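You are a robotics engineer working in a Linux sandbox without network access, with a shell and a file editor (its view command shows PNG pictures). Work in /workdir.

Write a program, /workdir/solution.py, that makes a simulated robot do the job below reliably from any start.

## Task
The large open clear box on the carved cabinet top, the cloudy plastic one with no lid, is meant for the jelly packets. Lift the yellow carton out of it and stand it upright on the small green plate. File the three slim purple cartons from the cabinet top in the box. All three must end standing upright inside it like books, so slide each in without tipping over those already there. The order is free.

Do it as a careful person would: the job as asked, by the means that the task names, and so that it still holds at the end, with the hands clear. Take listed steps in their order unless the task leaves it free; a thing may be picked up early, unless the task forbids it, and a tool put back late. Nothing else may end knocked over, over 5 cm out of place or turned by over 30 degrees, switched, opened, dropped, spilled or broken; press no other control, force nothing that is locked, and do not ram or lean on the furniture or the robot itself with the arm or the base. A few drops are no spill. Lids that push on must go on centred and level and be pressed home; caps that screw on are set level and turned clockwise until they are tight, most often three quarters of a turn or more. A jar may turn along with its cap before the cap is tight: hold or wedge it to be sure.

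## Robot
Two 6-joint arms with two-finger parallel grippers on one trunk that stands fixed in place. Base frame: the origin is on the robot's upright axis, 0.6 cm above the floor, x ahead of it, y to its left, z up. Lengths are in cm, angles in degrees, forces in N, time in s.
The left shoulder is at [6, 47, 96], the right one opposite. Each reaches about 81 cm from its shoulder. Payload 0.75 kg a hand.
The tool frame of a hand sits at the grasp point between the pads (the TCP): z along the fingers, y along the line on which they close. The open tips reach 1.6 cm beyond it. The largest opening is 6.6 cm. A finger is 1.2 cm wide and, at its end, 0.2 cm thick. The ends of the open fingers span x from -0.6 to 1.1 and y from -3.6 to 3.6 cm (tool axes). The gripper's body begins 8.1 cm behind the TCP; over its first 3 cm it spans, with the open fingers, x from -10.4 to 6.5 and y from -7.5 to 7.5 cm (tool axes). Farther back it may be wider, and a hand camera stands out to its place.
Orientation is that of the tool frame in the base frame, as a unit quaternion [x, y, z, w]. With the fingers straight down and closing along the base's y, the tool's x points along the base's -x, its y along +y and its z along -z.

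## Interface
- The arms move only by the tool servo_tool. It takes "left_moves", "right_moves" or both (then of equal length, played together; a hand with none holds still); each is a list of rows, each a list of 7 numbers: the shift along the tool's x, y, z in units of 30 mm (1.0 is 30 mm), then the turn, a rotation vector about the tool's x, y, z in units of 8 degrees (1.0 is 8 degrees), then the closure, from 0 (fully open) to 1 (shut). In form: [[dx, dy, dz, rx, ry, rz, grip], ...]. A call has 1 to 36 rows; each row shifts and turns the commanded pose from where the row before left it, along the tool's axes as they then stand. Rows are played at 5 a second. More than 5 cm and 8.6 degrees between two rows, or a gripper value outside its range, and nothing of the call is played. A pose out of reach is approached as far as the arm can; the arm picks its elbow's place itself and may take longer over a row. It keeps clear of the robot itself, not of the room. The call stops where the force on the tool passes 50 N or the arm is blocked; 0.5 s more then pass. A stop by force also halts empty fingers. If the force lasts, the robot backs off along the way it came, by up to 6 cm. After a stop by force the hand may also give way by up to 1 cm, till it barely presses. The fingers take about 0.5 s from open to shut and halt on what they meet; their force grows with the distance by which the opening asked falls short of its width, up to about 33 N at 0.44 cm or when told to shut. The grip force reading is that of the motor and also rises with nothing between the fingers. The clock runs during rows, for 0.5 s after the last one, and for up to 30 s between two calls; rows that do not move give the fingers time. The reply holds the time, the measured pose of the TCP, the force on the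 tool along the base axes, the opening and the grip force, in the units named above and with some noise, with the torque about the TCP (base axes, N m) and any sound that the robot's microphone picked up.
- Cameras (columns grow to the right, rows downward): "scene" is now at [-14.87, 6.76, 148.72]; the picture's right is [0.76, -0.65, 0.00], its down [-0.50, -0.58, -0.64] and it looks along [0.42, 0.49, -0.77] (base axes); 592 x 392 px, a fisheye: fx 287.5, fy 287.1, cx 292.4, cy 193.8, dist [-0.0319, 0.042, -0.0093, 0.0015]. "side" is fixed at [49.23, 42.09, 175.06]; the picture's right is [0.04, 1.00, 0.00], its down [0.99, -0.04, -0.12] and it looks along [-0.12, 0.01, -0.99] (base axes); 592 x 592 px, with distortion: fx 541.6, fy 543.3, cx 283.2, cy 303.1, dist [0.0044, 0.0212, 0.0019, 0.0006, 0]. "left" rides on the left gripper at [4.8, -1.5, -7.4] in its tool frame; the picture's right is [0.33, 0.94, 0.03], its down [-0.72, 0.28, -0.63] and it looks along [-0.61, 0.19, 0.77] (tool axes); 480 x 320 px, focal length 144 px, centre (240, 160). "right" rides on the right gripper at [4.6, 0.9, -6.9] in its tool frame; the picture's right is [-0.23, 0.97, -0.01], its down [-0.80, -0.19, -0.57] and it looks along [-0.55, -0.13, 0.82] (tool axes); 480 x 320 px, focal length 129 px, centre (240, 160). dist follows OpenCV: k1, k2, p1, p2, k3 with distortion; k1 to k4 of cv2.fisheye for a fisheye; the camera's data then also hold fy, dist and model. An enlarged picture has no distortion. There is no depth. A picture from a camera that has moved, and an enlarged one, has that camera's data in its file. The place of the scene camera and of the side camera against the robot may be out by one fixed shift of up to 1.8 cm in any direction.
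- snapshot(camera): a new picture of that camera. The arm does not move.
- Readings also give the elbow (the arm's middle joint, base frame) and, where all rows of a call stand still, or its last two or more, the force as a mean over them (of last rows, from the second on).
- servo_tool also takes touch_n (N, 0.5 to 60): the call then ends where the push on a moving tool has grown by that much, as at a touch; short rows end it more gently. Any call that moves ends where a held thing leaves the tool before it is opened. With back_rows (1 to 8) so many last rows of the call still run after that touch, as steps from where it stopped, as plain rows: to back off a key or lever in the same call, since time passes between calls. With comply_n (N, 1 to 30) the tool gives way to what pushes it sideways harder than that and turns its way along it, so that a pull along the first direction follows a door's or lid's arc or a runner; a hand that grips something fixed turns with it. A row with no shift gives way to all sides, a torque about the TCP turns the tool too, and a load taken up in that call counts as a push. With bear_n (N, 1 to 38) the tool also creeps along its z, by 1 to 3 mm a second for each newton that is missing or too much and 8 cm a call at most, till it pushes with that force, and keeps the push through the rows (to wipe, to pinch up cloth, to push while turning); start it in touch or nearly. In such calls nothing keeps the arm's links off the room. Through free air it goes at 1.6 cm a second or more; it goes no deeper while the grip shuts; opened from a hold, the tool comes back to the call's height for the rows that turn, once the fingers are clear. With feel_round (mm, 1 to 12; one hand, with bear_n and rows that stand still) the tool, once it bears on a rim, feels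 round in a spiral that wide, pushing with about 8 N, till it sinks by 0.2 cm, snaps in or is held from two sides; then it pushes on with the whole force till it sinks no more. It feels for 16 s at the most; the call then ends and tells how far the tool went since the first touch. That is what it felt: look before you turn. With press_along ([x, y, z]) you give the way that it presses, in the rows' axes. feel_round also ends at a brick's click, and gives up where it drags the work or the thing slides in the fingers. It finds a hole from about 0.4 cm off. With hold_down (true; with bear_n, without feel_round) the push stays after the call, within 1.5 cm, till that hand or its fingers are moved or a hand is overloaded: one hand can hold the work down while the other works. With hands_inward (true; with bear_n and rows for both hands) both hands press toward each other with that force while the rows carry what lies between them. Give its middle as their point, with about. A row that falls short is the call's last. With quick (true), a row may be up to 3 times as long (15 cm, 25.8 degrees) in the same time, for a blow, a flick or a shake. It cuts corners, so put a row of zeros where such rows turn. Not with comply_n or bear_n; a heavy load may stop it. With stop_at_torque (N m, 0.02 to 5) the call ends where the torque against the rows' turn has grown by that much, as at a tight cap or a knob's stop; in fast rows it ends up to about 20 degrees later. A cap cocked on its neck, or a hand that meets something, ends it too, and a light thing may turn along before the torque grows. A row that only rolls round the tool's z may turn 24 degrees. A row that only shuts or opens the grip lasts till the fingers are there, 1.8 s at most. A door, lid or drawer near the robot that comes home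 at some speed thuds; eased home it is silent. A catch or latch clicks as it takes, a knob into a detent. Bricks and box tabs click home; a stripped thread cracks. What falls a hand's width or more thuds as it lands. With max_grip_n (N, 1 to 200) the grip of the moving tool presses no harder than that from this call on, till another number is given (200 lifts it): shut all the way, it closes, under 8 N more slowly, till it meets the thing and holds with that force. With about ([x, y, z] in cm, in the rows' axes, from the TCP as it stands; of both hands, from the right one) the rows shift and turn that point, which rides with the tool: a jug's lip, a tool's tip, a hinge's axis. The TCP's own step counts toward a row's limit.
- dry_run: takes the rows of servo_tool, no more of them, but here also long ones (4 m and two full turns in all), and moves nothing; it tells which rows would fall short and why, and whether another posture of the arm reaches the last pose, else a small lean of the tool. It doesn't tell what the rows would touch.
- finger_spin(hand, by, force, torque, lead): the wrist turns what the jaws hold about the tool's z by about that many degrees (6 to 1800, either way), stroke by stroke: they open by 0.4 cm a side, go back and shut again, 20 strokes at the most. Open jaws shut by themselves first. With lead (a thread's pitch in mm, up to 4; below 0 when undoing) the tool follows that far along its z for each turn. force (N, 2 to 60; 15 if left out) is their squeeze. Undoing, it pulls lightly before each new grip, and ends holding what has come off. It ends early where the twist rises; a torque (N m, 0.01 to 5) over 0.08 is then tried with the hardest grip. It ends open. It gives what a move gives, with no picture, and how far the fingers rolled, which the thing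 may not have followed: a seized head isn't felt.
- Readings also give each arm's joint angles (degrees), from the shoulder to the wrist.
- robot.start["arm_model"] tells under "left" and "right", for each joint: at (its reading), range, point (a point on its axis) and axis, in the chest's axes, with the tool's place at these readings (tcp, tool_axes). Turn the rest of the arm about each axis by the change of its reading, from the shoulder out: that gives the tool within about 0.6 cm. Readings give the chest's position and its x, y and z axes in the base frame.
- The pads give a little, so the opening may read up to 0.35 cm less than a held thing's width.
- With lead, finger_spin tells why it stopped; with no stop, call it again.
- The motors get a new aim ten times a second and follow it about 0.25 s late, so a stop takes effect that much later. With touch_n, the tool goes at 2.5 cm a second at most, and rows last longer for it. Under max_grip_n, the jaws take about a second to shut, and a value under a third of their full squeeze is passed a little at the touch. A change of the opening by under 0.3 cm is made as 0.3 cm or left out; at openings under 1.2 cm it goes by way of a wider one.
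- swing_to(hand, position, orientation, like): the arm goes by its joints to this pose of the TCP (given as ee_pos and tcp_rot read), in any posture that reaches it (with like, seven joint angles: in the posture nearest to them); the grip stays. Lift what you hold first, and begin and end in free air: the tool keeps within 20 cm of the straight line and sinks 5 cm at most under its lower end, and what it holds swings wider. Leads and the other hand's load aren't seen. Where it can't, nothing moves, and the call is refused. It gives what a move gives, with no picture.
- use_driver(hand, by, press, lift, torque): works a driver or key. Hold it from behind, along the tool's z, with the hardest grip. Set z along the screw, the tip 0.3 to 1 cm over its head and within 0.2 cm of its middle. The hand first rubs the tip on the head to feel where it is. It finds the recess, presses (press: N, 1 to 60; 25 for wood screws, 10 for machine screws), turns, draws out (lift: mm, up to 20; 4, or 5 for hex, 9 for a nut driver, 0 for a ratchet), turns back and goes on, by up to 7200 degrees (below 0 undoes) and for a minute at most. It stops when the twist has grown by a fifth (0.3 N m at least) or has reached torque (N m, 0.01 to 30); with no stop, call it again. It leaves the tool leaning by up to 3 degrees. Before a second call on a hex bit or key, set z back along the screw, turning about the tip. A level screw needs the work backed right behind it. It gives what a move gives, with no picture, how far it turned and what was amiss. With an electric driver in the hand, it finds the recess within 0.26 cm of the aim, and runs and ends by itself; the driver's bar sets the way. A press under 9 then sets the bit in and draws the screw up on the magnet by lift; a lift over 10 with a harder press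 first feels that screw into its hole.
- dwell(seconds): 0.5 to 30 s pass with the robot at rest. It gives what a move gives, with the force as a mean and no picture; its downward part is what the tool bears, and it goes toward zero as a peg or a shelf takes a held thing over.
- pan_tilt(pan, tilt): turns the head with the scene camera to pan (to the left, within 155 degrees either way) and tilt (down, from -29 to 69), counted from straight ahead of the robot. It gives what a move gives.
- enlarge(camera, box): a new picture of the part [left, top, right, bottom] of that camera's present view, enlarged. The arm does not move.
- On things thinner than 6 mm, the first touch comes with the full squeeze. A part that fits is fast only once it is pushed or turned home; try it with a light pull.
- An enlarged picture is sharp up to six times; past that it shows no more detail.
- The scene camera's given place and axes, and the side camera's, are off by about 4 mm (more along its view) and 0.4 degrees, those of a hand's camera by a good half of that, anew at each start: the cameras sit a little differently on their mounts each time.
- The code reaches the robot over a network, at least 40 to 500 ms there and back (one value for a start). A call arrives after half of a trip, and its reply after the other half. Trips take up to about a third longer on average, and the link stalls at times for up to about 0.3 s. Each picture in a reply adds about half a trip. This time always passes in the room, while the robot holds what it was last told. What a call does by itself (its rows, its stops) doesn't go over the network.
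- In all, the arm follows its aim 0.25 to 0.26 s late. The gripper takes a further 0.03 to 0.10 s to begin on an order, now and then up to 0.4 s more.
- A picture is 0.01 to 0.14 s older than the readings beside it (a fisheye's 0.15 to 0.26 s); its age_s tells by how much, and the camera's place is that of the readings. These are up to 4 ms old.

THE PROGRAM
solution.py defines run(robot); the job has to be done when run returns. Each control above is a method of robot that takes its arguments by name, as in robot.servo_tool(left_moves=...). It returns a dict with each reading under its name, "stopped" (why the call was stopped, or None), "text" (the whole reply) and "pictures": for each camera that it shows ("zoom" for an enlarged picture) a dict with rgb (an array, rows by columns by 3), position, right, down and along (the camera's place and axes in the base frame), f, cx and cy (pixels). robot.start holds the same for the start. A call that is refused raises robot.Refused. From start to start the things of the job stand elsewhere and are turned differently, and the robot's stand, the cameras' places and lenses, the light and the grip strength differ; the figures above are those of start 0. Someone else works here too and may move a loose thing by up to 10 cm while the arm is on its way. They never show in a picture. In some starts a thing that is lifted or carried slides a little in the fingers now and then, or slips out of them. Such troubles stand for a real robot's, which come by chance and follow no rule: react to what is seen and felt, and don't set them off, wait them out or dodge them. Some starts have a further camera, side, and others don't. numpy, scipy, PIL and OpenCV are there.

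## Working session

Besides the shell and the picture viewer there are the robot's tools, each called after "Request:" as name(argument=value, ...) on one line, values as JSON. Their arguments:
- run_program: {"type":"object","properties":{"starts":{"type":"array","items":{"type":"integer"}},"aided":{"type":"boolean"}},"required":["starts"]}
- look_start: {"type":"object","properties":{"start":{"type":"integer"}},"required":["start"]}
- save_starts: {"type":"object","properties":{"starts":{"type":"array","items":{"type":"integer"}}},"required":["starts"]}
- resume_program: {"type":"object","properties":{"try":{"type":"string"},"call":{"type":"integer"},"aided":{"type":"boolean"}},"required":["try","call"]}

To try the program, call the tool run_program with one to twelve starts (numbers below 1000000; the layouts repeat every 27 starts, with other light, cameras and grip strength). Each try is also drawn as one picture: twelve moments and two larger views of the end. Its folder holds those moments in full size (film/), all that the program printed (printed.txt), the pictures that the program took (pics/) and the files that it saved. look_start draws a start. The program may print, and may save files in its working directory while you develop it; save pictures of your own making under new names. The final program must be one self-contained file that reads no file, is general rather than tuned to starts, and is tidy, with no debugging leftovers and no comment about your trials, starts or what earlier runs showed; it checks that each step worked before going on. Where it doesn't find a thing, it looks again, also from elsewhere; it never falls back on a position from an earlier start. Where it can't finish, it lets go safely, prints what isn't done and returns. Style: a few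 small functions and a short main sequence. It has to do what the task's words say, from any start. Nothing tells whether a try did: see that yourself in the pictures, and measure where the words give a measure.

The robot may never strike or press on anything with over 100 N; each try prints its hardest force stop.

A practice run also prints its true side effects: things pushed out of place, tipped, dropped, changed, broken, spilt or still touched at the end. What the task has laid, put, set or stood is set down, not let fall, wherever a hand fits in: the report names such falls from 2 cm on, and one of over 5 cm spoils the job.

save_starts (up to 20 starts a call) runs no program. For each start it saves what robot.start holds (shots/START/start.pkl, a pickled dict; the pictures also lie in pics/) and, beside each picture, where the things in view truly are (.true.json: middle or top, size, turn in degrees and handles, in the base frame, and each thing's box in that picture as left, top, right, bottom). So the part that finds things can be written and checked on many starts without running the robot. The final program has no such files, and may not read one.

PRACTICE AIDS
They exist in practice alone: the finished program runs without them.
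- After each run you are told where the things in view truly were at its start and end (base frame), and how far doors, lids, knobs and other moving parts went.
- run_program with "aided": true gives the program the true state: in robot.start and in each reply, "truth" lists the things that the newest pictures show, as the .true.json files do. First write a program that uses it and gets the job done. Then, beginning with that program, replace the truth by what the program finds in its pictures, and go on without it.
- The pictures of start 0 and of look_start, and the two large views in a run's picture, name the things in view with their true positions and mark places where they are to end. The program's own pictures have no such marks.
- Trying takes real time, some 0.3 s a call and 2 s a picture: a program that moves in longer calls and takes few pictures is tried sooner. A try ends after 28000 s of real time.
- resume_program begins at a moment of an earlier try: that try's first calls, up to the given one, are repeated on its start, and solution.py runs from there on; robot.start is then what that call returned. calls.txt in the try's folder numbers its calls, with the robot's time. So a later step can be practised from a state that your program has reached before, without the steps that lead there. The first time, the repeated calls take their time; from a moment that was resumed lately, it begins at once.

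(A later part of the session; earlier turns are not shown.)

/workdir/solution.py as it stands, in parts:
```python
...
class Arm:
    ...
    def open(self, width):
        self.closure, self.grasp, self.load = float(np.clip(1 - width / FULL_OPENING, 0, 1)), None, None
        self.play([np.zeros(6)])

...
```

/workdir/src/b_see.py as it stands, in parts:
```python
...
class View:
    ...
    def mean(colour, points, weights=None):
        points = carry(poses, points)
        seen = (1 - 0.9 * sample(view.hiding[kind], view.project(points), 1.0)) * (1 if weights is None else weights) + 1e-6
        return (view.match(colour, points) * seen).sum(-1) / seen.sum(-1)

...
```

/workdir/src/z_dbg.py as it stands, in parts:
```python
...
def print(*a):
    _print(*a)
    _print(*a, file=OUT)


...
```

Request:
run_program(starts=[100,101,102,103,104,105,106,107,108,109,110,111])

```text
start 100: the program ran to its end; ended at 198 s after 126 calls; force stops 0; side effects: none; picture: runs/020_start100/film.png
truly, at the start (base frame, cm): dried mango box middle [38.2, -4.1, 67.7], turned -175.0 degrees; small plate middle [38.0, 27.3, 60.8], turned 20.0 degrees; jelly powder box middle [38.7, 11.3, 65.0], turned -137.0 degrees; food box top [38.2, -4.1, 60.2], turned -85.0 degrees; jelly powder box middle [47.4, -31.8, 65.0], turned -170.0 degrees; jelly powder box middle [44.2, -21.7, 65.0], turned -86.0 degrees; food box middle [38.2, -4.1, 65.3], turned -85.0 degrees; vase middle [47.4, -57.6, 69.2], turned -117.0 degrees
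truly, at the end (base frame, cm): dried mango box middle [38.4, 26.9, 68.4], turned 170.0 degrees; small plate middle [38.4, 27.0, 60.8], turned 19.0 degrees; jelly powder box middle [38.2, 1.4, 65.4], turned -173.0 degrees; jelly powder box middle [38.6, -3.8, 65.4], turned -175.0 degrees; jelly powder box middle [38.9, -9.2, 65.4], turned -172.0 degrees
truly, parts that move: carved cabinet left door turns from 0 (shut) to 100 (open) degrees: 0 at the start, 0 to 0 on the way, 0 at the end; carved cabinet right door turns from 0 (shut) to 100 (open) degrees: 0 at the start, 0 to 0 on the way, 0 at the end

start 101: the program ran to its end; ended at 278 s after 148 calls; force stops 0; side effects: none; picture: runs/020_start101/film.png
truly, at the start (base frame, cm): dried mango box middle [35.7, 3.9, 64.5], turned 178.0 degrees; small plate middle [42.2, 31.2, 57.9], turned -67.0 degrees; jelly powder box middle [34.8, 18.5, 61.9], turned 175.0 degrees; food box top [35.7, 3.9, 57.4], turned -92.0 degrees; jelly powder box middle [39.5, -23.1, 61.9], turned 37.0 degrees; jelly powder box middle [42.5, -14.0, 61.9], turned 124.0 degrees; food box middle [35.7, 3.9, 62.2], turned -92.0 degrees; kitchen roll middle [49.2, 48.9, 65.3], turned -63.0 degrees; vase middle [42.9, -45.6, 65.9], turned 128.0 degrees
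truly, at the end (base frame, cm): dried mango box middle [42.3, 31.2, 65.3], turned 160.0 degrees; small plate middle [42.3, 31.2, 57.9], turned -67.0 degrees; jelly powder box middle [36.2, 10.6, 62.3], turned 175.0 degrees; jelly powder box middle [34.8, -0.7, 62.3], turned -3.0 degrees; jelly powder box middle [35.7, 4.4, 62.3], turned -3.0 degrees
truly, parts that move: carved cabinet left door turns from 0 (shut) to 100 (open) degrees: 0 at the start, 0 to 0 on the way, 0 at the end; carved cabinet right door turns from 0 (shut) to 100 (open) degrees: 0 at the start, 0 to 0 on the way, 0 at the end

start 102: the program ran to its end; ended at 274 s after 169 calls; force stops 0; side effects: none; picture: runs/020_start102/film.png
truly, at the start (base frame, cm): dried mango box middle [56.2, 20.2, 79.8], turned -179.0 degrees; small plate middle [52.5, 50.6, 71.7], turned 63.0 degrees; jelly powder box middle [49.9, 36.4, 76.7], turned 36.0 degrees; jelly powder box middle [56.6, -21.4, 76.7], turned 19.0 degrees; jelly powder box middle [61.6, -9.1, 76.7], turned 22.0 degrees; food box middle [56.2, 20.2, 77.0], turned -89.0 degrees; sea salt jar middle [71.4, 42.4, 75.6], turned 39.0 degrees; vase middle [61.1, -38.4, 81.6], turned -122.0 degrees
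truly, at the end (base frame, cm): dried mango box middle [52.9, 50.7, 80.7], turned -170.0 degrees; small plate middle [52.9, 50.7, 71.7], turned 62.0 degrees; jelly powder box middle [56.1, 26.0, 77.1], turned 1.0 degrees; food box top [56.2, 20.1, 71.1], turned -89.0 degrees; jelly powder box middle [56.5, 19.6, 77.1], turned -179.0 degrees; jelly powder box middle [56.6, 13.7, 77.1], turned -178.0 degrees
truly, parts that move: carved cabinet left door turns from 0 (shut) to 100 (open) degrees: 0 at the start, 0 to 0 on the way, 0 at the end; carved cabinet right door turns from 0 (shut) to 100 (open) degrees: 0 at the start, 0 to 0 on the way, 0 at the end

start 103: the program ran to its end; ended at 324 s after 173 calls; force stops 0; side effects: none; picture: runs/020_start103/film.png
truly, at the start (base frame, cm): dried mango box middle [60.8, 12.9, 72.5], turned -175.0 degrees; small plate middle [47.7, 45.3, 65.2], turned 176.0 degrees; jelly powder box middle [56.2, 28.8, 69.7], turned -174.0 degrees; food box top [60.8, 12.9, 64.7], turned -85.0 degrees; jelly powder box middle [64.6, -26.8, 69.7], turned 64.0 degrees; jelly powder box middle [50.5, -13.3, 69.7], turned -63.0 degrees; brandy bottle middle [63.5, 55.7, 75.4], turned -22.0 degrees; lotus seeds jar middle [68.6, -9.8, 70.0], turned 105.0 degrees; food box middle [60.8, 12.9, 70.0], turned -85.0 degrees; vase middle [65.9, -39.4, 74.1], turned -145.0 degrees
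truly, at the end (base frame, cm): dried mango box middle [47.6, 45.3, 73.2], turned 151.0 degrees; small plate middle [47.6, 45.3, 65.2], turned 176.0 degrees; jelly powder box middle [60.8, 19.8, 70.1], turned -177.0 degrees; food box top [60.2, 13.2, 64.7], turned -88.0 degrees; jelly powder box middle [59.8, 13.2, 70.1], turned -178.0 degrees; jelly powder box middle [59.5, 6.7, 70.1], turned -1.0 degrees
truly, parts that move: carved cabinet left door turns from 0 (shut) to 100 (open) degrees: 0 at the start, 0 to 0 on the way, 0 at the end; carved cabinet right door turns from 0 (shut) to 100 (open) degrees: 0 at the start, 0 to 0 on the way, 0 at the end

start 104: the program ran to its end; ended at 205 s after 125 calls; force stops 0; side effects: none; picture: runs/020_start104/film.png
truly, at the start (base frame, cm): dried mango box middle [46.4, -1.0, 72.2], turned -174.0 degrees; small plate middle [42.2, 26.8, 64.8], turned -35.0 degrees; jelly powder box middle [42.5, 14.9, 69.3], turned 20.0 degrees; food box top [46.4, -1.0, 64.3], turned -84.0 degrees; jelly powder box middle [52.3, -32.8, 69.3], turned 58.0 degrees; jelly powder box middle [54.5, -18.7, 69.3], turned -155.0 degrees; food box middle [46.4, -1.0, 69.6], turned -84.0 degrees; vase middle [51.3, -49.3, 73.8], turned -147.0 degrees; toilet roll middle [64.0, -47.4, 68.6], turned -41.0 degrees
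truly, at the end (base frame, cm): dried mango box middle [41.9, 26.7, 73.1], turned 180.0 degrees; small plate middle [41.9, 26.7, 64.8], turned -35.0 degrees; jelly powder box middle [46.0, 4.5, 69.7], turned 8.0 degrees; food box top [46.3, -0.8, 64.3], turned -84.0 degrees; jelly powder box middle [47.4, -6.3, 69.7], turned 6.0 degrees; jelly powder box middle [47.4, -0.8, 69.7], turned -170.0 degrees
truly, parts that move: carved cabinet left door turns from 0 (shut) to 100 (open) degrees: 0 at the start, 0 to 0 on the way, 0 at the end; carved cabinet right door turns from 0 (shut) to 100 (open) degrees: 0 at the start, 0 to 0 on the way, 0 at the end

start 105: the program ran to its end; ended at 240 s after 146 calls; force stops 0; side effects: none; picture: runs/020_start105/film.png
truly, at the start (base frame, cm): dried mango box middle [49.0, -2.1, 71.8], turned 178.0 degrees; small plate middle [57.1, 28.4, 64.5], turned 22.0 degrees; jelly powder box middle [43.9, 12.7, 69.0], turned 22.0 degrees; food box top [49.0, -2.1, 63.9], turned -92.0 degrees; jelly powder box middle [53.2, -33.0, 69.0], turned 132.0 degrees; jelly powder box middle [55.1, -17.5, 69.0], turned -8.0 degrees; food box middle [49.0, -2.1, 69.3], turned -92.0 degrees; vase middle [46.1, -50.5, 73.4], turned 172.0 degrees; toilet roll middle [60.8, -53.3, 68.5], turned 114.0 degrees
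truly, at the end (base frame, cm): dried mango box middle [56.4, 28.1, 72.7], turned 161.0 degrees; small plate middle [56.4, 28.1, 64.5], turned 21.0 degrees; jelly powder box middle [48.5, 3.6, 69.4], turned -178.0 degrees; food box top [48.7, -1.5, 63.9], turned -89.0 degrees; jelly powder box middle [49.2, -2.1, 69.4], turned -172.0 degrees; jelly powder box middle [49.3, -7.4, 69.4], turned -3.0 degrees
truly, parts that move: carved cabinet right door turns from 0 (shut) to 100 (open) degrees: 0 at the start, 0 to 0 on the way, 0 at the end; carved cabinet left door turns from 0 (shut) to 100 (open) degrees: 0 at the start, 0 to 0 on the way, 0 at the end
Trying again: the purple carton has slid to the fingertips

start 106: the program ran to its end; ended at 223 s after 151 calls; force stops 0; side effects: none; picture: runs/020_start106/film.png
truly, at the start (base frame, cm): dried mango box middle [54.5, -9.1, 80.2], turned 173.0 degrees; small plate middle [64.3, 22.5, 72.0], turned 0.0 degrees; jelly powder box middle [57.6, 7.6, 77.0], turned 177.0 degrees; jelly powder box middle [59.9, -35.0, 77.0], turned -105.0 degrees; jelly powder box middle [50.2, -30.8, 77.0], turned -172.0 degrees; food box middle [54.5, -9.1, 77.3], turned -97.0 degrees; vase middle [55.8, -61.8, 82.0], turned 166.0 degrees
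truly, at the end (base frame, cm): dried mango box middle [64.7, 22.3, 81.2], turned -10.0 degrees; small plate middle [64.7, 22.3, 72.0], turned -1.0 degrees; jelly powder box middle [54.3, -2.8, 77.4], turned 169.0 degrees; jelly powder box middle [53.6, -15.5, 77.4], turned 170.0 degrees; jelly powder box middle [54.1, -9.1, 77.4], turned 171.0 degrees
truly, parts that move: carved cabinet right door turns from 0 (shut) to 100 (open) degrees: 0 at the start, 0 to 0 on the way, 0 at the end; carved cabinet left door turns from 0 (shut) to 100 (open) degrees: 0 at the start, 0 to 0 on the way, 0 at the end

start 107: the program ran to its end; ended at 255 s after 152 calls; force stops 0; side effects: none; picture: runs/020_start107/film.png
truly, at the start (base frame, cm): dried mango box middle [50.5, -10.2, 68.0], turned 175.0 degrees; small plate middle [55.8, 26.6, 61.1], turned 67.0 degrees; jelly powder box middle [50.6, 6.3, 65.3], turned 54.0 degrees; food box top [50.5, -10.2, 60.6], turned -95.0 degrees; jelly powder box middle [58.5, -39.0, 65.3], turned 75.0 degrees; jelly powder box middle [47.5, -38.7, 65.3], turned -122.0 degrees; food box middle [50.5, -10.2, 65.6], turned -95.0 degrees; vase middle [45.0, -58.8, 69.5], turned 179.0 degrees
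truly, at the end (base frame, cm): dried mango box middle [56.1, 26.6, 68.7], turned -80.0 degrees; small plate middle [56.1, 26.5, 61.1], turned 67.0 degrees; jelly powder box middle [50.7, -3.2, 65.7], turned 4.0 degrees; jelly powder box middle [50.8, -9.2, 65.7], turned -3.0 degrees; jelly powder box middle [50.0, -14.9, 65.7], turned 177.0 degrees
truly, parts that move: carved cabinet left door turns from 0 (shut) to 100 (open) degrees: 0 at the start, 0 to 0 on the way, 0 at the end; carved cabinet right door turns from 0 (shut) to 100 (open) degrees: 0 at the start, 0 to 0 on the way, 0 at the end

start 108: the program ran to its end; ended at 200 s after 122 calls; force stops 0; side effects: none; picture: runs/020_start108/film.png
truly, at the start (base frame, cm): dried mango box middle [42.9, 41.0, 74.9], turned -176.0 degrees; small plate middle [40.9, 75.5, 67.2], turned 155.0 degrees; jelly powder box middle [36.6, 57.6, 71.9], turned 167.0 degrees; food box top [42.9, 41.0, 66.7], turned -86.0 degrees; jelly powder box middle [41.8, 9.0, 71.9], turned -151.0 degrees; jelly powder box middle [56.6, 23.6, 71.9], turned -150.0 degrees; vase middle [48.4, -10.7, 76.6], turned -172.0 degrees; food box middle [42.9, 41.0, 72.2], turned -86.0 degrees
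truly, at the end (base frame, cm): dried mango box middle [41.2, 75.7, 75.7], turned -140.0 degrees; small plate middle [41.0, 75.9, 67.2], turned 153.0 degrees; jelly powder box middle [42.5, 47.1, 72.3], turned -176.0 degrees; jelly powder box middle [43.4, 34.2, 72.3], turned -177.0 degrees; jelly powder box middle [43.1, 40.7, 72.3], turned -177.0 degrees
truly, parts that move: carved cabinet left door turns from 0 (shut) to 100 (open) degrees: 0 at the start, 0 to 0 on the way, 0 at the end; carved cabinet right door turns from 0 (shut) to 100 (open) degrees: 0 at the start, 0 to 0 on the way, 0 at the end

start 109: the program ran to its end; ended at 258 s after 122 calls; force stops 0; side effects: none; picture: runs/020_start109/film.png
truly, at the start (base frame, cm): dried mango box middle [52.1, 0.2, 73.6], turned -174.0 degrees; small plate middle [50.9, 40.5, 66.1], turned -77.0 degrees; jelly powder box middle [56.9, 16.3, 70.7], turned 149.0 degrees; food box top [52.1, 0.2, 65.6], turned -84.0 degrees; jelly powder box middle [63.7, -23.5, 70.7], turned 39.0 degrees; jelly powder box middle [58.7, -15.1, 70.7], turned -60.0 degrees; food box middle [52.1, 0.2, 71.0], turned -84.0 degrees
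truly, at the end (base frame, cm): dried mango box middle [50.9, 40.3, 74.5], turned 150.0 degrees; small plate middle [50.9, 40.3, 66.1], turned -77.0 degrees; jelly powder box middle [51.7, 4.8, 71.1], turned -175.0 degrees; food box top [51.9, -0.2, 65.6], turned -84.0 degrees; jelly powder box middle [52.4, -0.4, 71.1], turned 2.0 degrees; jelly powder box middle [52.8, -5.8, 71.1], turned 6.0 degrees
truly, parts that move: carved cabinet left door turns from 0 (shut) to 100 (open) degrees: 0 at the start, 0 to 0 on the way, 0 at the end; carved cabinet right door turns from 0 (shut) to 100 (open) degrees: 0 at the start, 0 to 0 on the way, 0 at the end

start 110: the program ran to its end; ended at 256 s after 127 calls; force stops 0; side effects: none; picture: runs/020_start110/film.png
truly, at the start (base frame, cm): dried mango box middle [55.2, 7.5, 76.2], turned -177.0 degrees; small plate middle [60.4, 38.9, 68.5], turned 143.0 degrees; jelly powder box middle [60.1, 23.7, 73.2], turned -126.0 degrees; jelly powder box middle [61.5, -28.1, 73.2], turned -43.0 degrees; jelly powder box middle [49.6, -9.7, 73.2], turned -34.0 degrees; food box middle [55.2, 7.5, 73.6], turned -87.0 degrees; toilet roll middle [68.4, -15.2, 72.7], turned 156.0 degrees; vase middle [60.1, -38.9, 77.9], turned -173.0 degrees
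truly, at the end (base frame, cm): dried mango box middle [60.3, 38.6, 76.9], turned 169.0 degrees; small plate middle [60.3, 38.8, 68.5], turned 146.0 degrees; jelly powder box middle [53.6, 13.8, 73.7], turned 178.0 degrees; food box top [54.1, 7.7, 68.0], turned -88.0 degrees; jelly powder box middle [53.0, 2.4, 73.7], turned 9.0 degrees; jelly powder box middle [55.0, 7.7, 73.7], turned 1.0 degrees
truly, parts that move: carved cabinet left door turns from 0 (shut) to 100 (open) degrees: 0 at the start, 0 to 0 on the way, 0 at the end; carved cabinet right door turns from 0 (shut) to 100 (open) degrees: 0 at the start, 0 to 0 on the way, 0 at the end
Trying again: something has been moved

start 111: the program ran to its end; ended at 175 s after 117 calls; force stops 0; side effects: none; picture: runs/020_start111/film.png
truly, at the start (base frame, cm): dried mango box middle [45.8, 47.1, 73.2], turned -140.0 degrees; small plate middle [24.5, 71.8, 65.8], turned -79.0 degrees; jelly powder box middle [32.1, 57.4, 70.3], turned 46.0 degrees; food box top [45.8, 47.1, 65.2], turned -50.0 degrees; jelly powder box middle [54.3, 32.4, 70.3], turned 48.0 degrees; jelly powder box middle [42.8, 27.3, 70.3], turned 177.0 degrees; brandy bottle middle [7.9, 72.4, 75.1], turned -83.0 degrees
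truly, at the end (base frame, cm): dried mango box middle [24.7, 72.1, 74.1], turned -100.0 degrees; small plate middle [24.6, 72.0, 65.8], turned -79.0 degrees; jelly powder box middle [51.0, 41.9, 70.7], turned -141.0 degrees; jelly powder box middle [46.2, 46.4, 70.7], turned 37.0 degrees; jelly powder box middle [42.1, 51.3, 70.7], turned -142.0 degrees
truly, parts that move: carved cabinet left door turns from 0 (shut) to 100 (open) degrees: 0 at the start, 0 to 0 on the way, 0 at the end
```

View /workdir/runs/020_start110/film.png

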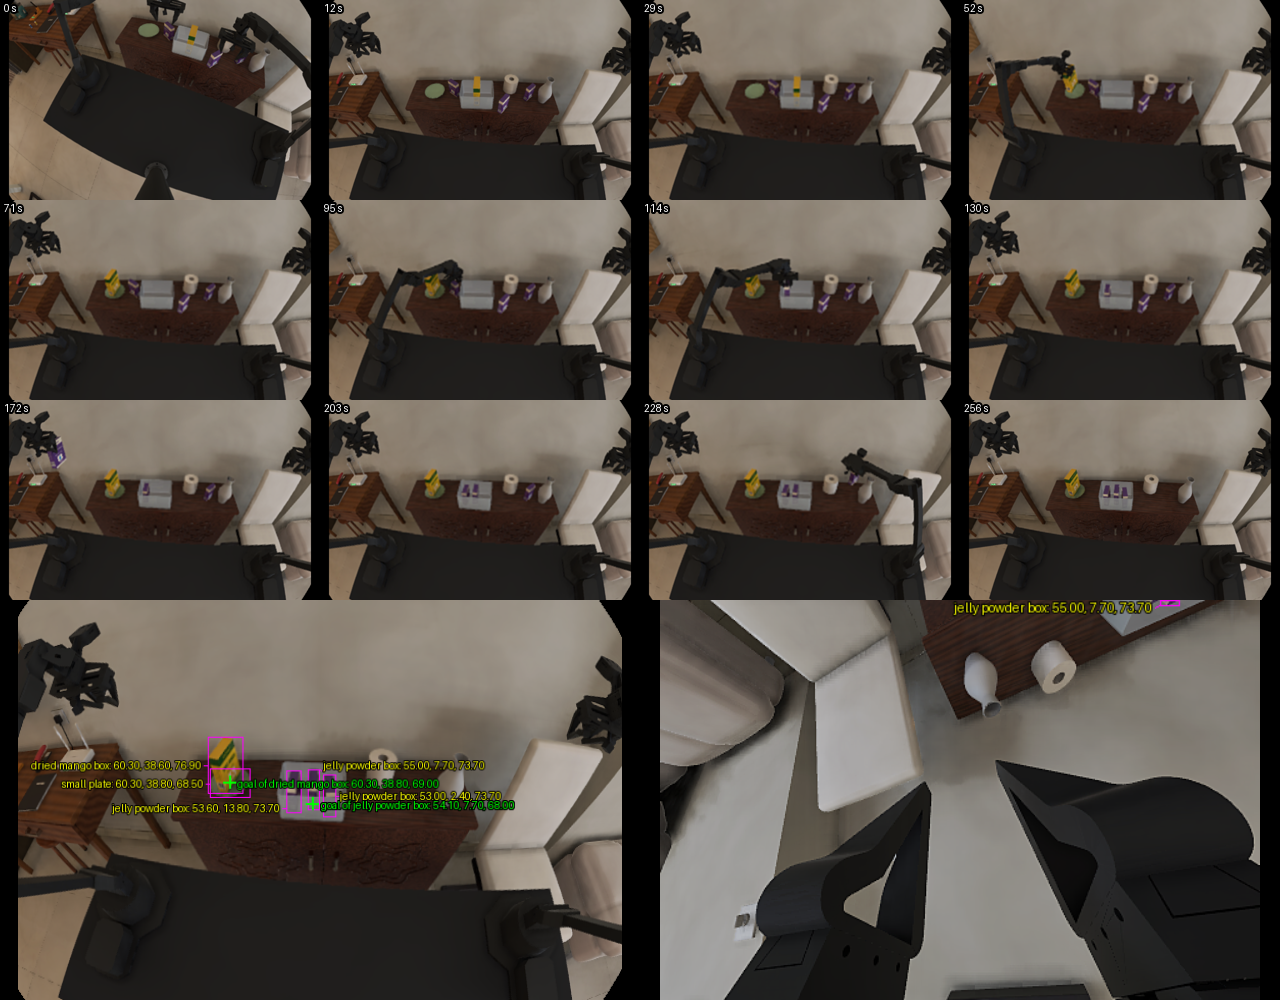

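```bash
cd /workdir && cp solution.py tmp/final_v1.py && ls runs/020_start110 runs/020_start110/film && python3 -c "
from PIL import Image
import glob
for f in sorted(glob.glob('runs/020_start110/film/*')): print(f, Image.open(f).size) if f.endswith('png') else None
print(Image.open('runs/020_start110/film.png').size)"
```

```text
runs/020_start110:
calls.txt
film
film.png
pics
printed.txt
solution.py

runs/020_start110/film:
00_0s.png
01_12s.png
02_29s.png
03_52s.png
04_71s.png
05_95s.png
06_114s.png
07_130s.png
08_172s.png
09_203s.png
10_228s.png
11_256s.png
runs/020_start110/film/00_0s.png (640, 400)
runs/020_start110/film/01_12s.png (640, 400)
runs/020_start110/film/02_29s.png (640, 400)
runs/020_start110/film/03_52s.png (640, 400)
runs/020_start110/film/04_71s.png (640, 400)
runs/020_start110/film/05_95s.png (640, 400)
runs/020_start110/film/06_114s.png (640, 400)
runs/020_start110/film/07_130s.png (640, 400)
runs/020_start110/film/08_172s.png (640, 400)
runs/020_start110/film/09_203s.png (640, 400)
runs/020_start110/film/10_228s.png (640, 400)
runs/020_start110/film/11_256s.png (640, 400)
(1280, 1000)
```

```bash
cd /workdir && ls runs/020_start110/pics | tail -5 && cat > ends.py <<'E'
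import sys,glob,numpy as np
from PIL import Image,ImageDraw
from scipy import ndimage
tiles=[]
for d in sorted(glob.glob(f'runs/{sys.argv[1]}_*'),key=lambda d:int(d.split('start')[1])):
    f=sorted(glob.glob(d+'/pics/*zoom*.png'))[-1]
    im=Image.open(f).convert('RGB');a=np.log(np.asarray(im,float)+4)
    w=np.median(a.reshape(-1,3)[a.mean(2).ravel()>np.percentile(a.mean(2),70)],0);a=a-w
    m=ndimage.binary_opening(((a[...,2]-a[...,1]>.25)&(a[...,0]-a[...,1]>.08))|((a[...,2]-a[...,1]<-.8)&(a.mean(2)>-1.2)&(a[...,0]-a[...,1]<.45)),iterations=2)
    yy,xx=np.nonzero(m);cx=(np.percentile(xx,3)+np.percentile(xx,97))/2;cy=(np.percentile(yy,3)+np.percentile(yy,97))/2+10
    s=im.width*0.2
    t=im.crop((int(cx-s),int(cy-s*.62),int(cx+s),int(cy+s*.62))).resize((480,298),Image.LANCZOS)
    ImageDraw.Draw(t).text((4,4),d[5:],fill=(255,0,0));tiles.append(t)
out=Image.new('RGB',(1440,298*((len(tiles)+2)//3)))
for i,t in enumerate(tiles): out.paste(t,(480*(i%3),298*(i//3)))
out.save(f'tmp/ends_{sys.argv[1]}.png')
E
python3 ends.py 020
```

```text
138_zoom.png
150_right.json
150_right.png
153_zoom.json
153_zoom.png
```

View /workdir/tmp/ends_020.png

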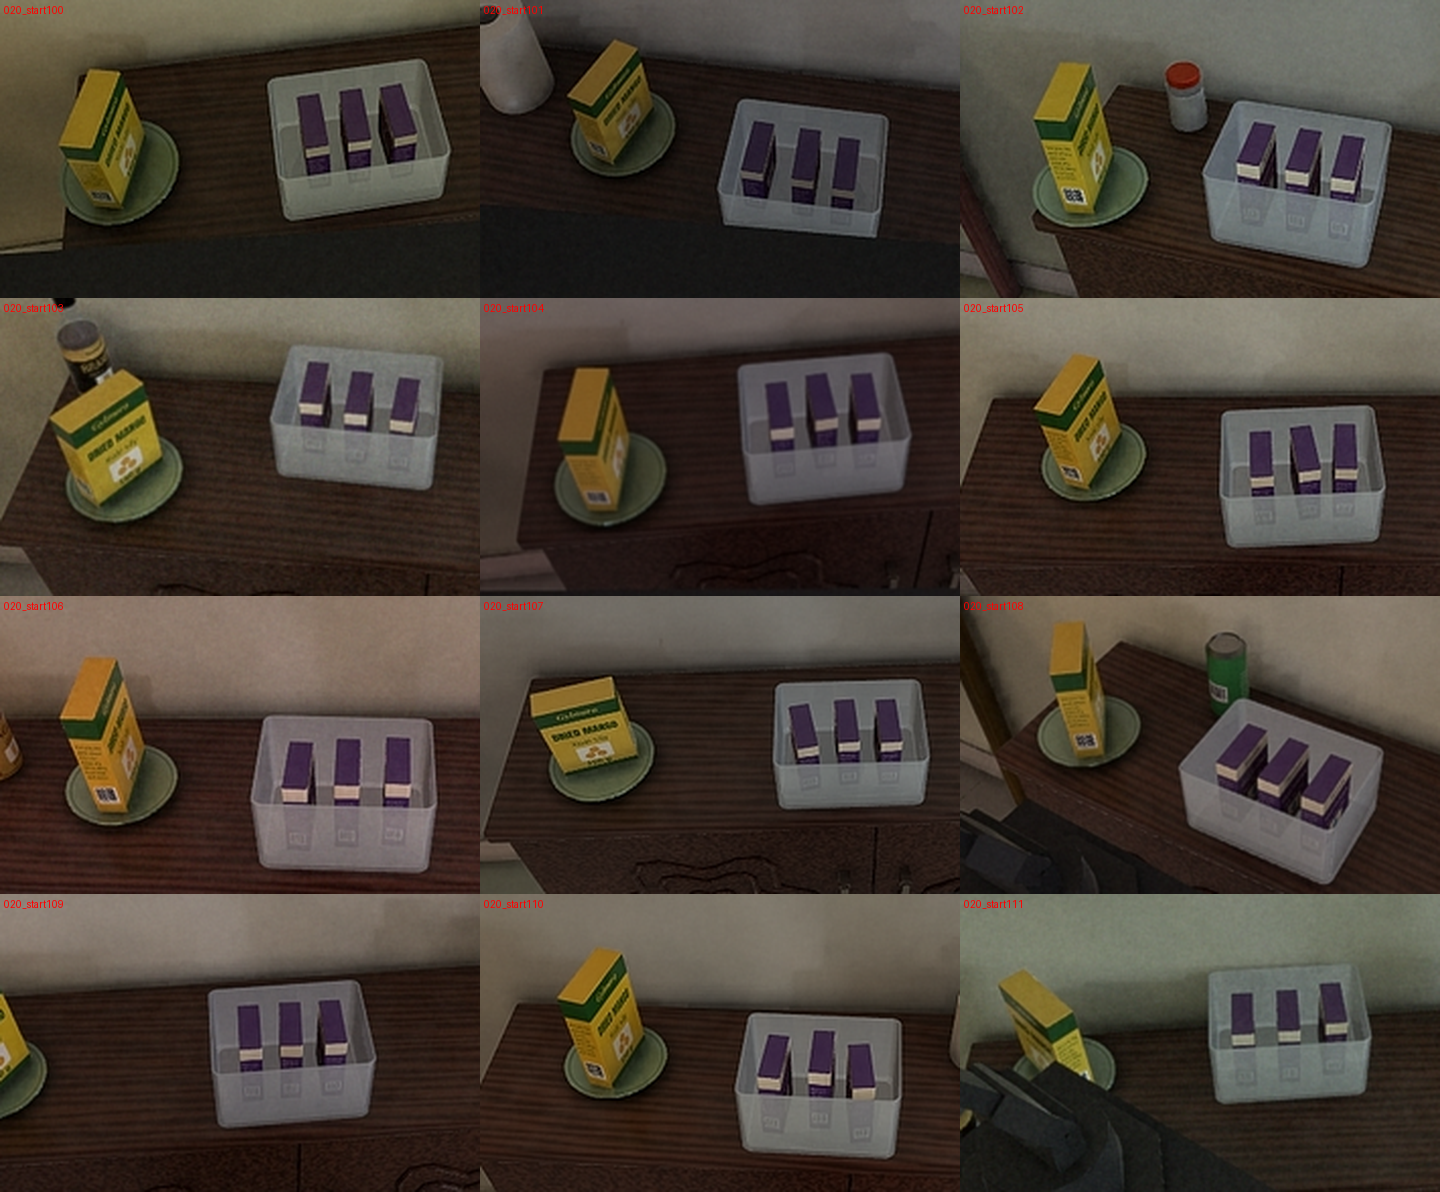

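Request:
run_program(starts=[112,113,114,115,116,117,118,119,120,121,122,123])

```text
start 112: the program ran to its end; ended at 211 s after 124 calls; force stops 0; side effects: none; picture: runs/021_start112/film.png
truly, at the start (base frame, cm): dried mango box middle [39.5, -5.2, 66.9], turned 177.0 degrees; small plate middle [41.1, 21.8, 60.1], turned 1.0 degrees; jelly powder box middle [41.9, 10.4, 64.2], turned 8.0 degrees; food box top [39.5, -5.2, 59.6], turned -93.0 degrees; jelly powder box middle [39.6, -30.4, 64.2], turned 88.0 degrees; jelly powder box middle [41.4, -22.1, 64.2], turned -33.0 degrees; food box middle [39.5, -5.2, 64.5], turned -93.0 degrees; fish sauce bottle middle [46.8, -52.0, 71.3], turned -135.0 degrees; vase middle [33.8, -55.4, 68.3], turned 143.0 degrees
truly, at the end (base frame, cm): dried mango box middle [41.5, 20.9, 67.6], turned 179.0 degrees; small plate middle [41.5, 21.0, 60.1], turned 1.0 degrees; jelly powder box middle [39.6, 0.4, 64.6], turned -6.0 degrees; jelly powder box middle [39.2, -9.3, 64.6], turned -1.0 degrees; jelly powder box middle [39.2, -4.1, 64.6], turned 0.0 degrees
truly, parts that move: carved cabinet left door turns from 0 (shut) to 100 (open) degrees: 0 at the start, 0 to 0 on the way, 0 at the end; carved cabinet right door turns from 0 (shut) to 100 (open) degrees: 0 at the start, 0 to 0 on the way, 0 at the end

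start 113: the program ran to its end; ended at 266 s after 125 calls; force stops 0; side effects: none; picture: runs/021_start113/film.png
truly, at the start (base frame, cm): dried mango box middle [51.8, 6.4, 84.7], turned -178.0 degrees; small plate middle [58.9, 46.0, 76.1], turned -163.0 degrees; jelly powder box middle [45.2, 27.0, 81.3], turned 89.0 degrees; jelly powder box middle [54.3, -30.0, 81.3], turned 135.0 degrees; jelly powder box middle [60.0, -17.5, 81.3], turned 14.0 degrees; food box middle [51.8, 6.4, 81.7], turned -88.0 degrees; rock sugar jar middle [69.5, -27.3, 80.2], turned -50.0 degrees; vase middle [59.3, -47.4, 86.5], turned 144.0 degrees; second shower gel bottle flip lid middle [70.0, -41.0, 95.7], turned to -0.0 degrees (shut 0.0, open 150.0); shower gel bottle middle [69.9, -41.0, 85.1], turned 77.0 degrees
truly, at the end (base frame, cm): dried mango box middle [59.6, 46.1, 85.5], turned 178.0 degrees; small plate middle [59.5, 45.9, 76.1], turned -161.0 degrees; jelly powder box middle [50.3, 12.7, 81.8], turned -178.0 degrees; food box top [51.2, 6.4, 75.5], turned -87.0 degrees; jelly powder box middle [52.6, 7.0, 81.8], turned -170.0 degrees; jelly powder box middle [50.1, -0.5, 81.8], turned 11.0 degrees
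truly, parts that move: second shower gel bottle flip lid turns from 0 (shut) to 150 (open) degrees: -0 at the start, -0 to -0 on the way, -0 at the end; carved cabinet left door turns from 0 (shut) to 100 (open) degrees: 0 at the start, 0 to 0 on the way, 0 at the end; carved cabinet right door turns from 0 (shut) to 100 (open) degrees: 0 at the start, 0 to 0 on the way, 0 at the end

start 114: the program ran to its end; ended at 180 s after 122 calls; force stops 0; side effects: none; picture: runs/021_start114/film.png
truly, at the start (base frame, cm): dried mango box middle [48.0, 54.0, 84.9], turned -134.0 degrees; small plate middle [16.0, 77.9, 76.2], turned 33.0 degrees; jelly powder box middle [23.0, 57.0, 81.5], turned 63.0 degrees; jelly powder box middle [75.5, 29.3, 81.5], turned 20.0 degrees; jelly powder box middle [55.1, 34.2, 81.5], turned -175.0 degrees; food box middle [48.0, 54.0, 81.9], turned -44.0 degrees
truly, at the end (base frame, cm): dried mango box middle [16.1, 78.8, 85.8], turned -110.0 degrees; small plate middle [16.1, 78.7, 76.2], turned 34.0 degrees; jelly powder box middle [47.5, 53.9, 82.0], turned 44.0 degrees; jelly powder box middle [52.5, 49.3, 82.0], turned 42.0 degrees; jelly powder box middle [43.1, 58.3, 82.0], turned -130.0 degrees
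truly, parts that move: carved cabinet left door turns from 0 (shut) to 100 (open) degrees: 0 at the start, 0 to 0 on the way, 0 at the end

start 115: the program ran to its end; ended at 255 s after 150 calls; force stops 0; side effects: none; picture: runs/021_start115/film.png
truly, at the start (base frame, cm): dried mango box middle [50.4, 4.9, 70.7], turned 173.0 degrees; small plate middle [58.4, 30.4, 63.4], turned 85.0 degrees; jelly powder box middle [60.7, 20.6, 67.8], turned 12.0 degrees; food box top [50.4, 4.9, 62.9], turned -97.0 degrees; jelly powder box middle [57.5, -24.4, 67.8], turned 157.0 degrees; jelly powder box middle [53.5, -13.0, 67.8], turned 21.0 degrees; food box middle [50.4, 4.9, 68.1], turned -97.0 degrees; vase middle [47.9, -38.7, 72.2], turned -157.0 degrees; soy sauce bottle middle [58.7, -43.1, 73.0], turned -78.0 degrees
truly, at the end (base frame, cm): dried mango box middle [58.9, 30.3, 71.5], turned -169.0 degrees; small plate middle [59.0, 30.2, 63.4], turned 84.0 degrees; jelly powder box middle [51.3, 9.5, 68.2], turned -11.0 degrees; food box top [49.3, 3.0, 62.9], turned -93.0 degrees; jelly powder box middle [49.9, 3.5, 68.2], turned 164.0 degrees; jelly powder box middle [49.6, -2.3, 68.2], turned -5.0 degrees
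truly, parts that move: carved cabinet left door turns from 0 (shut) to 100 (open) degrees: 0 at the start, 0 to 0 on the way, 0 at the end; carved cabinet right door turns from 0 (shut) to 100 (open) degrees: 0 at the start, 0 to 0 on the way, 0 at the end

start 116: the program ran to its end; ended at 270 s after 146 calls; force stops 0; side effects: none; picture: runs/021_start116/film.png
truly, at the start (base frame, cm): dried mango box middle [46.1, 6.2, 66.2], turned -173.0 degrees; small plate middle [32.9, 33.7, 59.6], turned 36.0 degrees; jelly powder box middle [41.7, 19.9, 63.6], turned -170.0 degrees; food box top [46.1, 6.2, 59.0], turned -83.0 degrees; jelly powder box middle [50.7, -23.9, 63.6], turned -140.0 degrees; jelly powder box middle [35.1, -13.6, 63.6], turned 29.0 degrees; food box middle [46.1, 6.2, 63.9], turned -83.0 degrees; vase middle [49.5, -43.4, 67.7], turned -168.0 degrees
truly, at the end (base frame, cm): dried mango box middle [33.1, 33.9, 66.9], turned -31.0 degrees; small plate middle [32.9, 33.7, 59.6], turned 36.0 degrees; jelly powder box middle [44.5, 11.1, 64.0], turned -171.0 degrees; jelly powder box middle [45.0, -1.4, 64.0], turned -167.0 degrees; jelly powder box middle [44.9, 4.9, 64.0], turned -170.0 degrees
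truly, parts that move: carved cabinet left door turns from 0 (shut) to 100 (open) degrees: 0 at the start, 0 to 0 on the way, 0 at the end; carved cabinet right door turns from 0 (shut) to 100 (open) degrees: 0 at the start, 0 to 0 on the way, 0 at the end

start 117: the program ran to its end; ended at 232 s after 122 calls; force stops 0; side effects: none; picture: runs/021_start117/film.png
truly, at the start (base frame, cm): dried mango box middle [50.8, -4.5, 73.7], turned 178.0 degrees; small plate middle [58.0, 30.8, 66.2], turned 166.0 degrees; jelly powder box middle [51.4, 17.7, 70.8], turned -157.0 degrees; jelly powder box middle [54.9, -37.4, 70.8], turned 47.0 degrees; jelly powder box middle [57.6, -22.6, 70.8], turned -116.0 degrees; food box middle [50.8, -4.5, 71.1], turned -92.0 degrees
truly, at the end (base frame, cm): dried mango box middle [57.8, 30.6, 74.3], turned 142.0 degrees; small plate middle [57.9, 30.8, 66.2], turned 164.0 degrees; jelly powder box middle [51.4, 2.4, 71.2], turned 179.0 degrees; jelly powder box middle [51.2, -10.6, 71.2], turned -3.0 degrees; jelly powder box middle [51.7, -3.8, 71.2], turned 178.0 degrees
truly, parts that move: carved cabinet right door turns from 0 (shut) to 100 (open) degrees: 0 at the start, 0 to 0 on the way, 0 at the end; carved cabinet left door turns from 0 (shut) to 100 (open) degrees: 0 at the start, 0 to 0 on the way, 0 at the end

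start 118: the program ran to its end; ended at 235 s after 122 calls; force stops 0; side effects: none; picture: runs/021_start118/film.png
truly, at the start (base frame, cm): dried mango box middle [54.5, -4.7, 78.3], turned 176.0 degrees; small plate middle [58.3, 33.2, 70.4], turned -142.0 degrees; jelly powder box middle [52.2, 12.8, 75.2], turned 150.0 degrees; jelly powder box middle [61.4, -22.7, 75.2], turned 124.0 degrees; jelly powder box middle [50.2, -24.0, 75.2], turned -178.0 degrees; food box middle [54.5, -4.7, 75.5], turned -94.0 degrees
truly, at the end (base frame, cm): dried mango box middle [57.5, 33.3, 79.0], turned -129.0 degrees; small plate middle [58.0, 33.0, 70.4], turned -144.0 degrees; jelly powder box middle [54.3, 1.4, 75.6], turned -179.0 degrees; jelly powder box middle [54.2, -10.7, 75.6], turned 179.0 degrees; jelly powder box middle [53.4, -4.9, 75.6], turned -172.0 degrees
truly, parts that move: carved cabinet right door turns from 0 (shut) to 100 (open) degrees: 0 at the start, 0 to 0 on the way, 0 at the end; carved cabinet left door turns from 0 (shut) to 100 (open) degrees: 0 at the start, 0 to 0 on the way, 0 at the end

start 119: the program ran to its end; ended at 206 s after 127 calls; force stops 0; side effects: none; picture: runs/021_start119/film.png
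truly, at the start (base frame, cm): dried mango box middle [53.3, 0.7, 74.1], turned -177.0 degrees; small plate middle [63.1, 25.6, 66.6], turned 3.0 degrees; jelly powder box middle [49.1, 17.4, 71.2], turned -162.0 degrees; jelly powder box middle [58.8, -31.0, 71.2], turned 173.0 degrees; jelly powder box middle [59.3, -25.2, 71.2], turned -6.0 degrees; food box middle [53.3, 0.7, 71.5], turned -87.0 degrees; vase middle [59.7, -43.9, 75.7], turned -124.0 degrees
truly, at the end (base frame, cm): dried mango box middle [63.0, 25.6, 74.9], turned 151.0 degrees; small plate middle [63.0, 25.5, 66.6], turned 2.0 degrees; jelly powder box middle [53.2, 6.2, 71.6], turned -175.0 degrees; food box top [52.9, 0.4, 66.0], turned -86.0 degrees; jelly powder box middle [52.6, 0.5, 71.6], turned -177.0 degrees; jelly powder box middle [53.7, -5.1, 71.6], turned 6.0 degrees
truly, parts that move: carved cabinet left door turns from 0 (shut) to 100 (open) degrees: 0 at the start, 0 to 0 on the way, 0 at the end; carved cabinet right door turns from 0 (shut) to 100 (open) degrees: 0 at the start, 0 to 0 on the way, 0 at the end

start 120: the program ran to its end; ended at 281 s after 159 calls; force stops 0; side effects: none; picture: runs/021_start120/film.png
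truly, at the start (base frame, cm): dried mango box middle [53.6, -18.7, 75.6], turned 177.0 degrees; small plate middle [60.7, 14.7, 67.9], turned 24.0 degrees; jelly powder box middle [43.8, 3.0, 72.6], turned -98.0 degrees; jelly powder box middle [47.8, -56.3, 72.6], turned 28.0 degrees; jelly powder box middle [54.5, -43.4, 72.6], turned -97.0 degrees; food box middle [53.6, -18.7, 72.9], turned -93.0 degrees
truly, at the end (base frame, cm): dried mango box middle [60.3, 14.5, 76.5], turned -31.0 degrees; small plate middle [60.4, 14.5, 67.9], turned 24.0 degrees; jelly powder box middle [53.6, -18.5, 73.0], turned 178.0 degrees; food box top [53.8, -18.5, 67.3], turned -94.0 degrees; jelly powder box middle [54.6, -11.6, 73.0], turned -2.0 degrees; jelly powder box middle [53.1, -24.8, 73.0], turned 177.0 degrees
truly, parts that move: carved cabinet left door turns from 0 (shut) to 100 (open) degrees: 0 at the start, 0 to 0 on the way, 0 at the end; carved cabinet right door turns from 0 (shut) to 100 (open) degrees: 0 at the start, 0 to 0 on the way, 0 at the end
Trying again: the left arm stopped in row 7 (left hand): the held thing left the tool; the commanded pose is now the measured one

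start 121: the program ran to its end; ended at 300 s after 168 calls; force stops 0; side effects: none; picture: runs/021_start121/film.png
truly, at the start (base frame, cm): dried mango box middle [51.5, 12.2, 81.5], turned -176.0 degrees; small plate middle [53.5, 44.3, 73.3], turned -65.0 degrees; jelly powder box middle [54.0, 29.1, 78.3], turned 20.0 degrees; food box top [51.5, 12.2, 72.7], turned -86.0 degrees; jelly powder box middle [55.6, -25.9, 78.3], turned 23.0 degrees; jelly powder box middle [59.6, -6.9, 78.3], turned 136.0 degrees; food box middle [51.5, 12.2, 78.6], turned -86.0 degrees; vacuum flask cap middle [70.8, -36.9, 101.8], turned -47.0 degrees; vacuum flask middle [70.8, -36.9, 87.5], turned -47.0 degrees
truly, at the end (base frame, cm): dried mango box middle [53.8, 44.5, 82.4], turned -179.0 degrees; small plate middle [53.8, 44.4, 73.3], turned -66.0 degrees; jelly powder box middle [51.2, 18.8, 78.7], turned 2.0 degrees; jelly powder box middle [52.8, 13.1, 78.8], turned -174.0 degrees; jelly powder box middle [53.0, 6.9, 78.8], turned 2.0 degrees
truly, parts that move: carved cabinet left door turns from 0 (shut) to 100 (open) degrees: 0 at the start, 0 to 0 on the way, 0 at the end; carved cabinet right door turns from 0 (shut) to 100 (open) degrees: 0 at the start, 0 to 0 on the way, 0 at the end

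start 122: the program ran to its end; ended at 282 s after 156 calls; force stops 0; side effects: none; picture: runs/021_start122/film.png
truly, at the start (base frame, cm): dried mango box middle [49.6, -5.7, 76.1], turned 175.0 degrees; small plate middle [51.9, 26.1, 68.4], turned 110.0 degrees; jelly powder box middle [62.1, 9.9, 73.1], turned 6.0 degrees; food box top [49.6, -5.7, 67.9], turned -95.0 degrees; jelly powder box middle [53.0, -42.8, 73.1], turned 40.0 degrees; jelly powder box middle [59.0, -30.1, 73.1], turned -80.0 degrees; food box middle [49.6, -5.7, 73.4], turned -95.0 degrees; lid middle [69.0, 22.5, 82.3], turned -100.0 degrees; deodorant can middle [69.0, 22.5, 75.4], turned -100.0 degrees; vase middle [41.8, -61.3, 77.8], turned 140.0 degrees
truly, at the end (base frame, cm): dried mango box middle [51.7, 26.2, 77.0], turned 130.0 degrees; small plate middle [51.9, 26.2, 68.4], turned 111.0 degrees; jelly powder box middle [49.8, 1.3, 73.5], turned -8.0 degrees; jelly powder box middle [49.5, -4.8, 73.5], turned -6.0 degrees; jelly powder box middle [49.0, -11.6, 73.5], turned 174.0 degrees
truly, parts that move: carved cabinet left door turns from 0 (shut) to 100 (open) degrees: 0 at the start, 0 to 0 on the way, 0 at the end; carved cabinet right door turns from 0 (shut) to 100 (open) degrees: 0 at the start, 0 to 0 on the way, 0 at the end
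Trying again: the left arm stopped in row 7 (left hand): the held thing left the tool; the commanded pose is now the measured one
Trying again: the left arm stopped in row 7 (left hand): the held thing left the tool; the commanded pose is now the measured one

start 123: the program ran to its end; ended at 338 s after 175 calls; force stops 0; side effects: none; picture: runs/021_start123/film.png
truly, at the start (base frame, cm): dried mango box middle [44.2, -4.8, 69.5], turned 173.0 degrees; small plate middle [45.1, 34.5, 62.5], turned -30.0 degrees; jelly powder box middle [36.6, 12.1, 66.8], turned -162.0 degrees; food box top [44.2, -4.8, 62.0], turned -97.0 degrees; jelly powder box middle [44.8, -36.3, 66.8], turned -22.0 degrees; jelly powder box middle [46.1, -23.5, 66.8], turned -88.0 degrees; food box middle [44.2, -4.8, 67.1], turned -97.0 degrees; vase middle [42.8, -52.3, 71.1], turned 174.0 degrees
truly, at the end (base frame, cm): dried mango box middle [44.8, 34.1, 70.3], turned 129.0 degrees; small plate middle [45.0, 34.3, 62.5], turned -29.0 degrees; jelly powder box middle [45.3, 1.6, 67.2], turned 170.0 degrees; food box top [44.2, -4.7, 62.0], turned -97.0 degrees; jelly powder box middle [43.7, -4.0, 67.2], turned -5.0 degrees; jelly powder box middle [43.7, -9.8, 67.2], turned 176.0 degrees
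truly, parts that move: carved cabinet left door turns from 0 (shut) to 100 (open) degrees: 0 at the start, 0 to 0 on the way, 0 at the end; carved cabinet right door turns from 0 (shut) to 100 (open) degrees: 0 at the start, 0 to 0 on the way, 0 at the end
Trying again: the purple carton has slid to the fingertips
Trying again: the purple carton has slid to the fingertips
Trying again: the right arm stopped in row 5 (right hand): the held thing left the tool; the commanded pose is now the measured one
```

```bash
cd /workdir && python3 ends.py 021 && cat runs/021_start123/calls.txt | cut -c1-170 | sed -n 1,8p
```

```text
1 3.4 s servo_tool
2 7.1 s servo_tool
3 8.4 s pan_tilt
4 8.5 s snapshot
5 8.7 s enlarge
6 10.7 s pan_tilt
7 10.8 s snapshot
8 11.0 s enlarge
```

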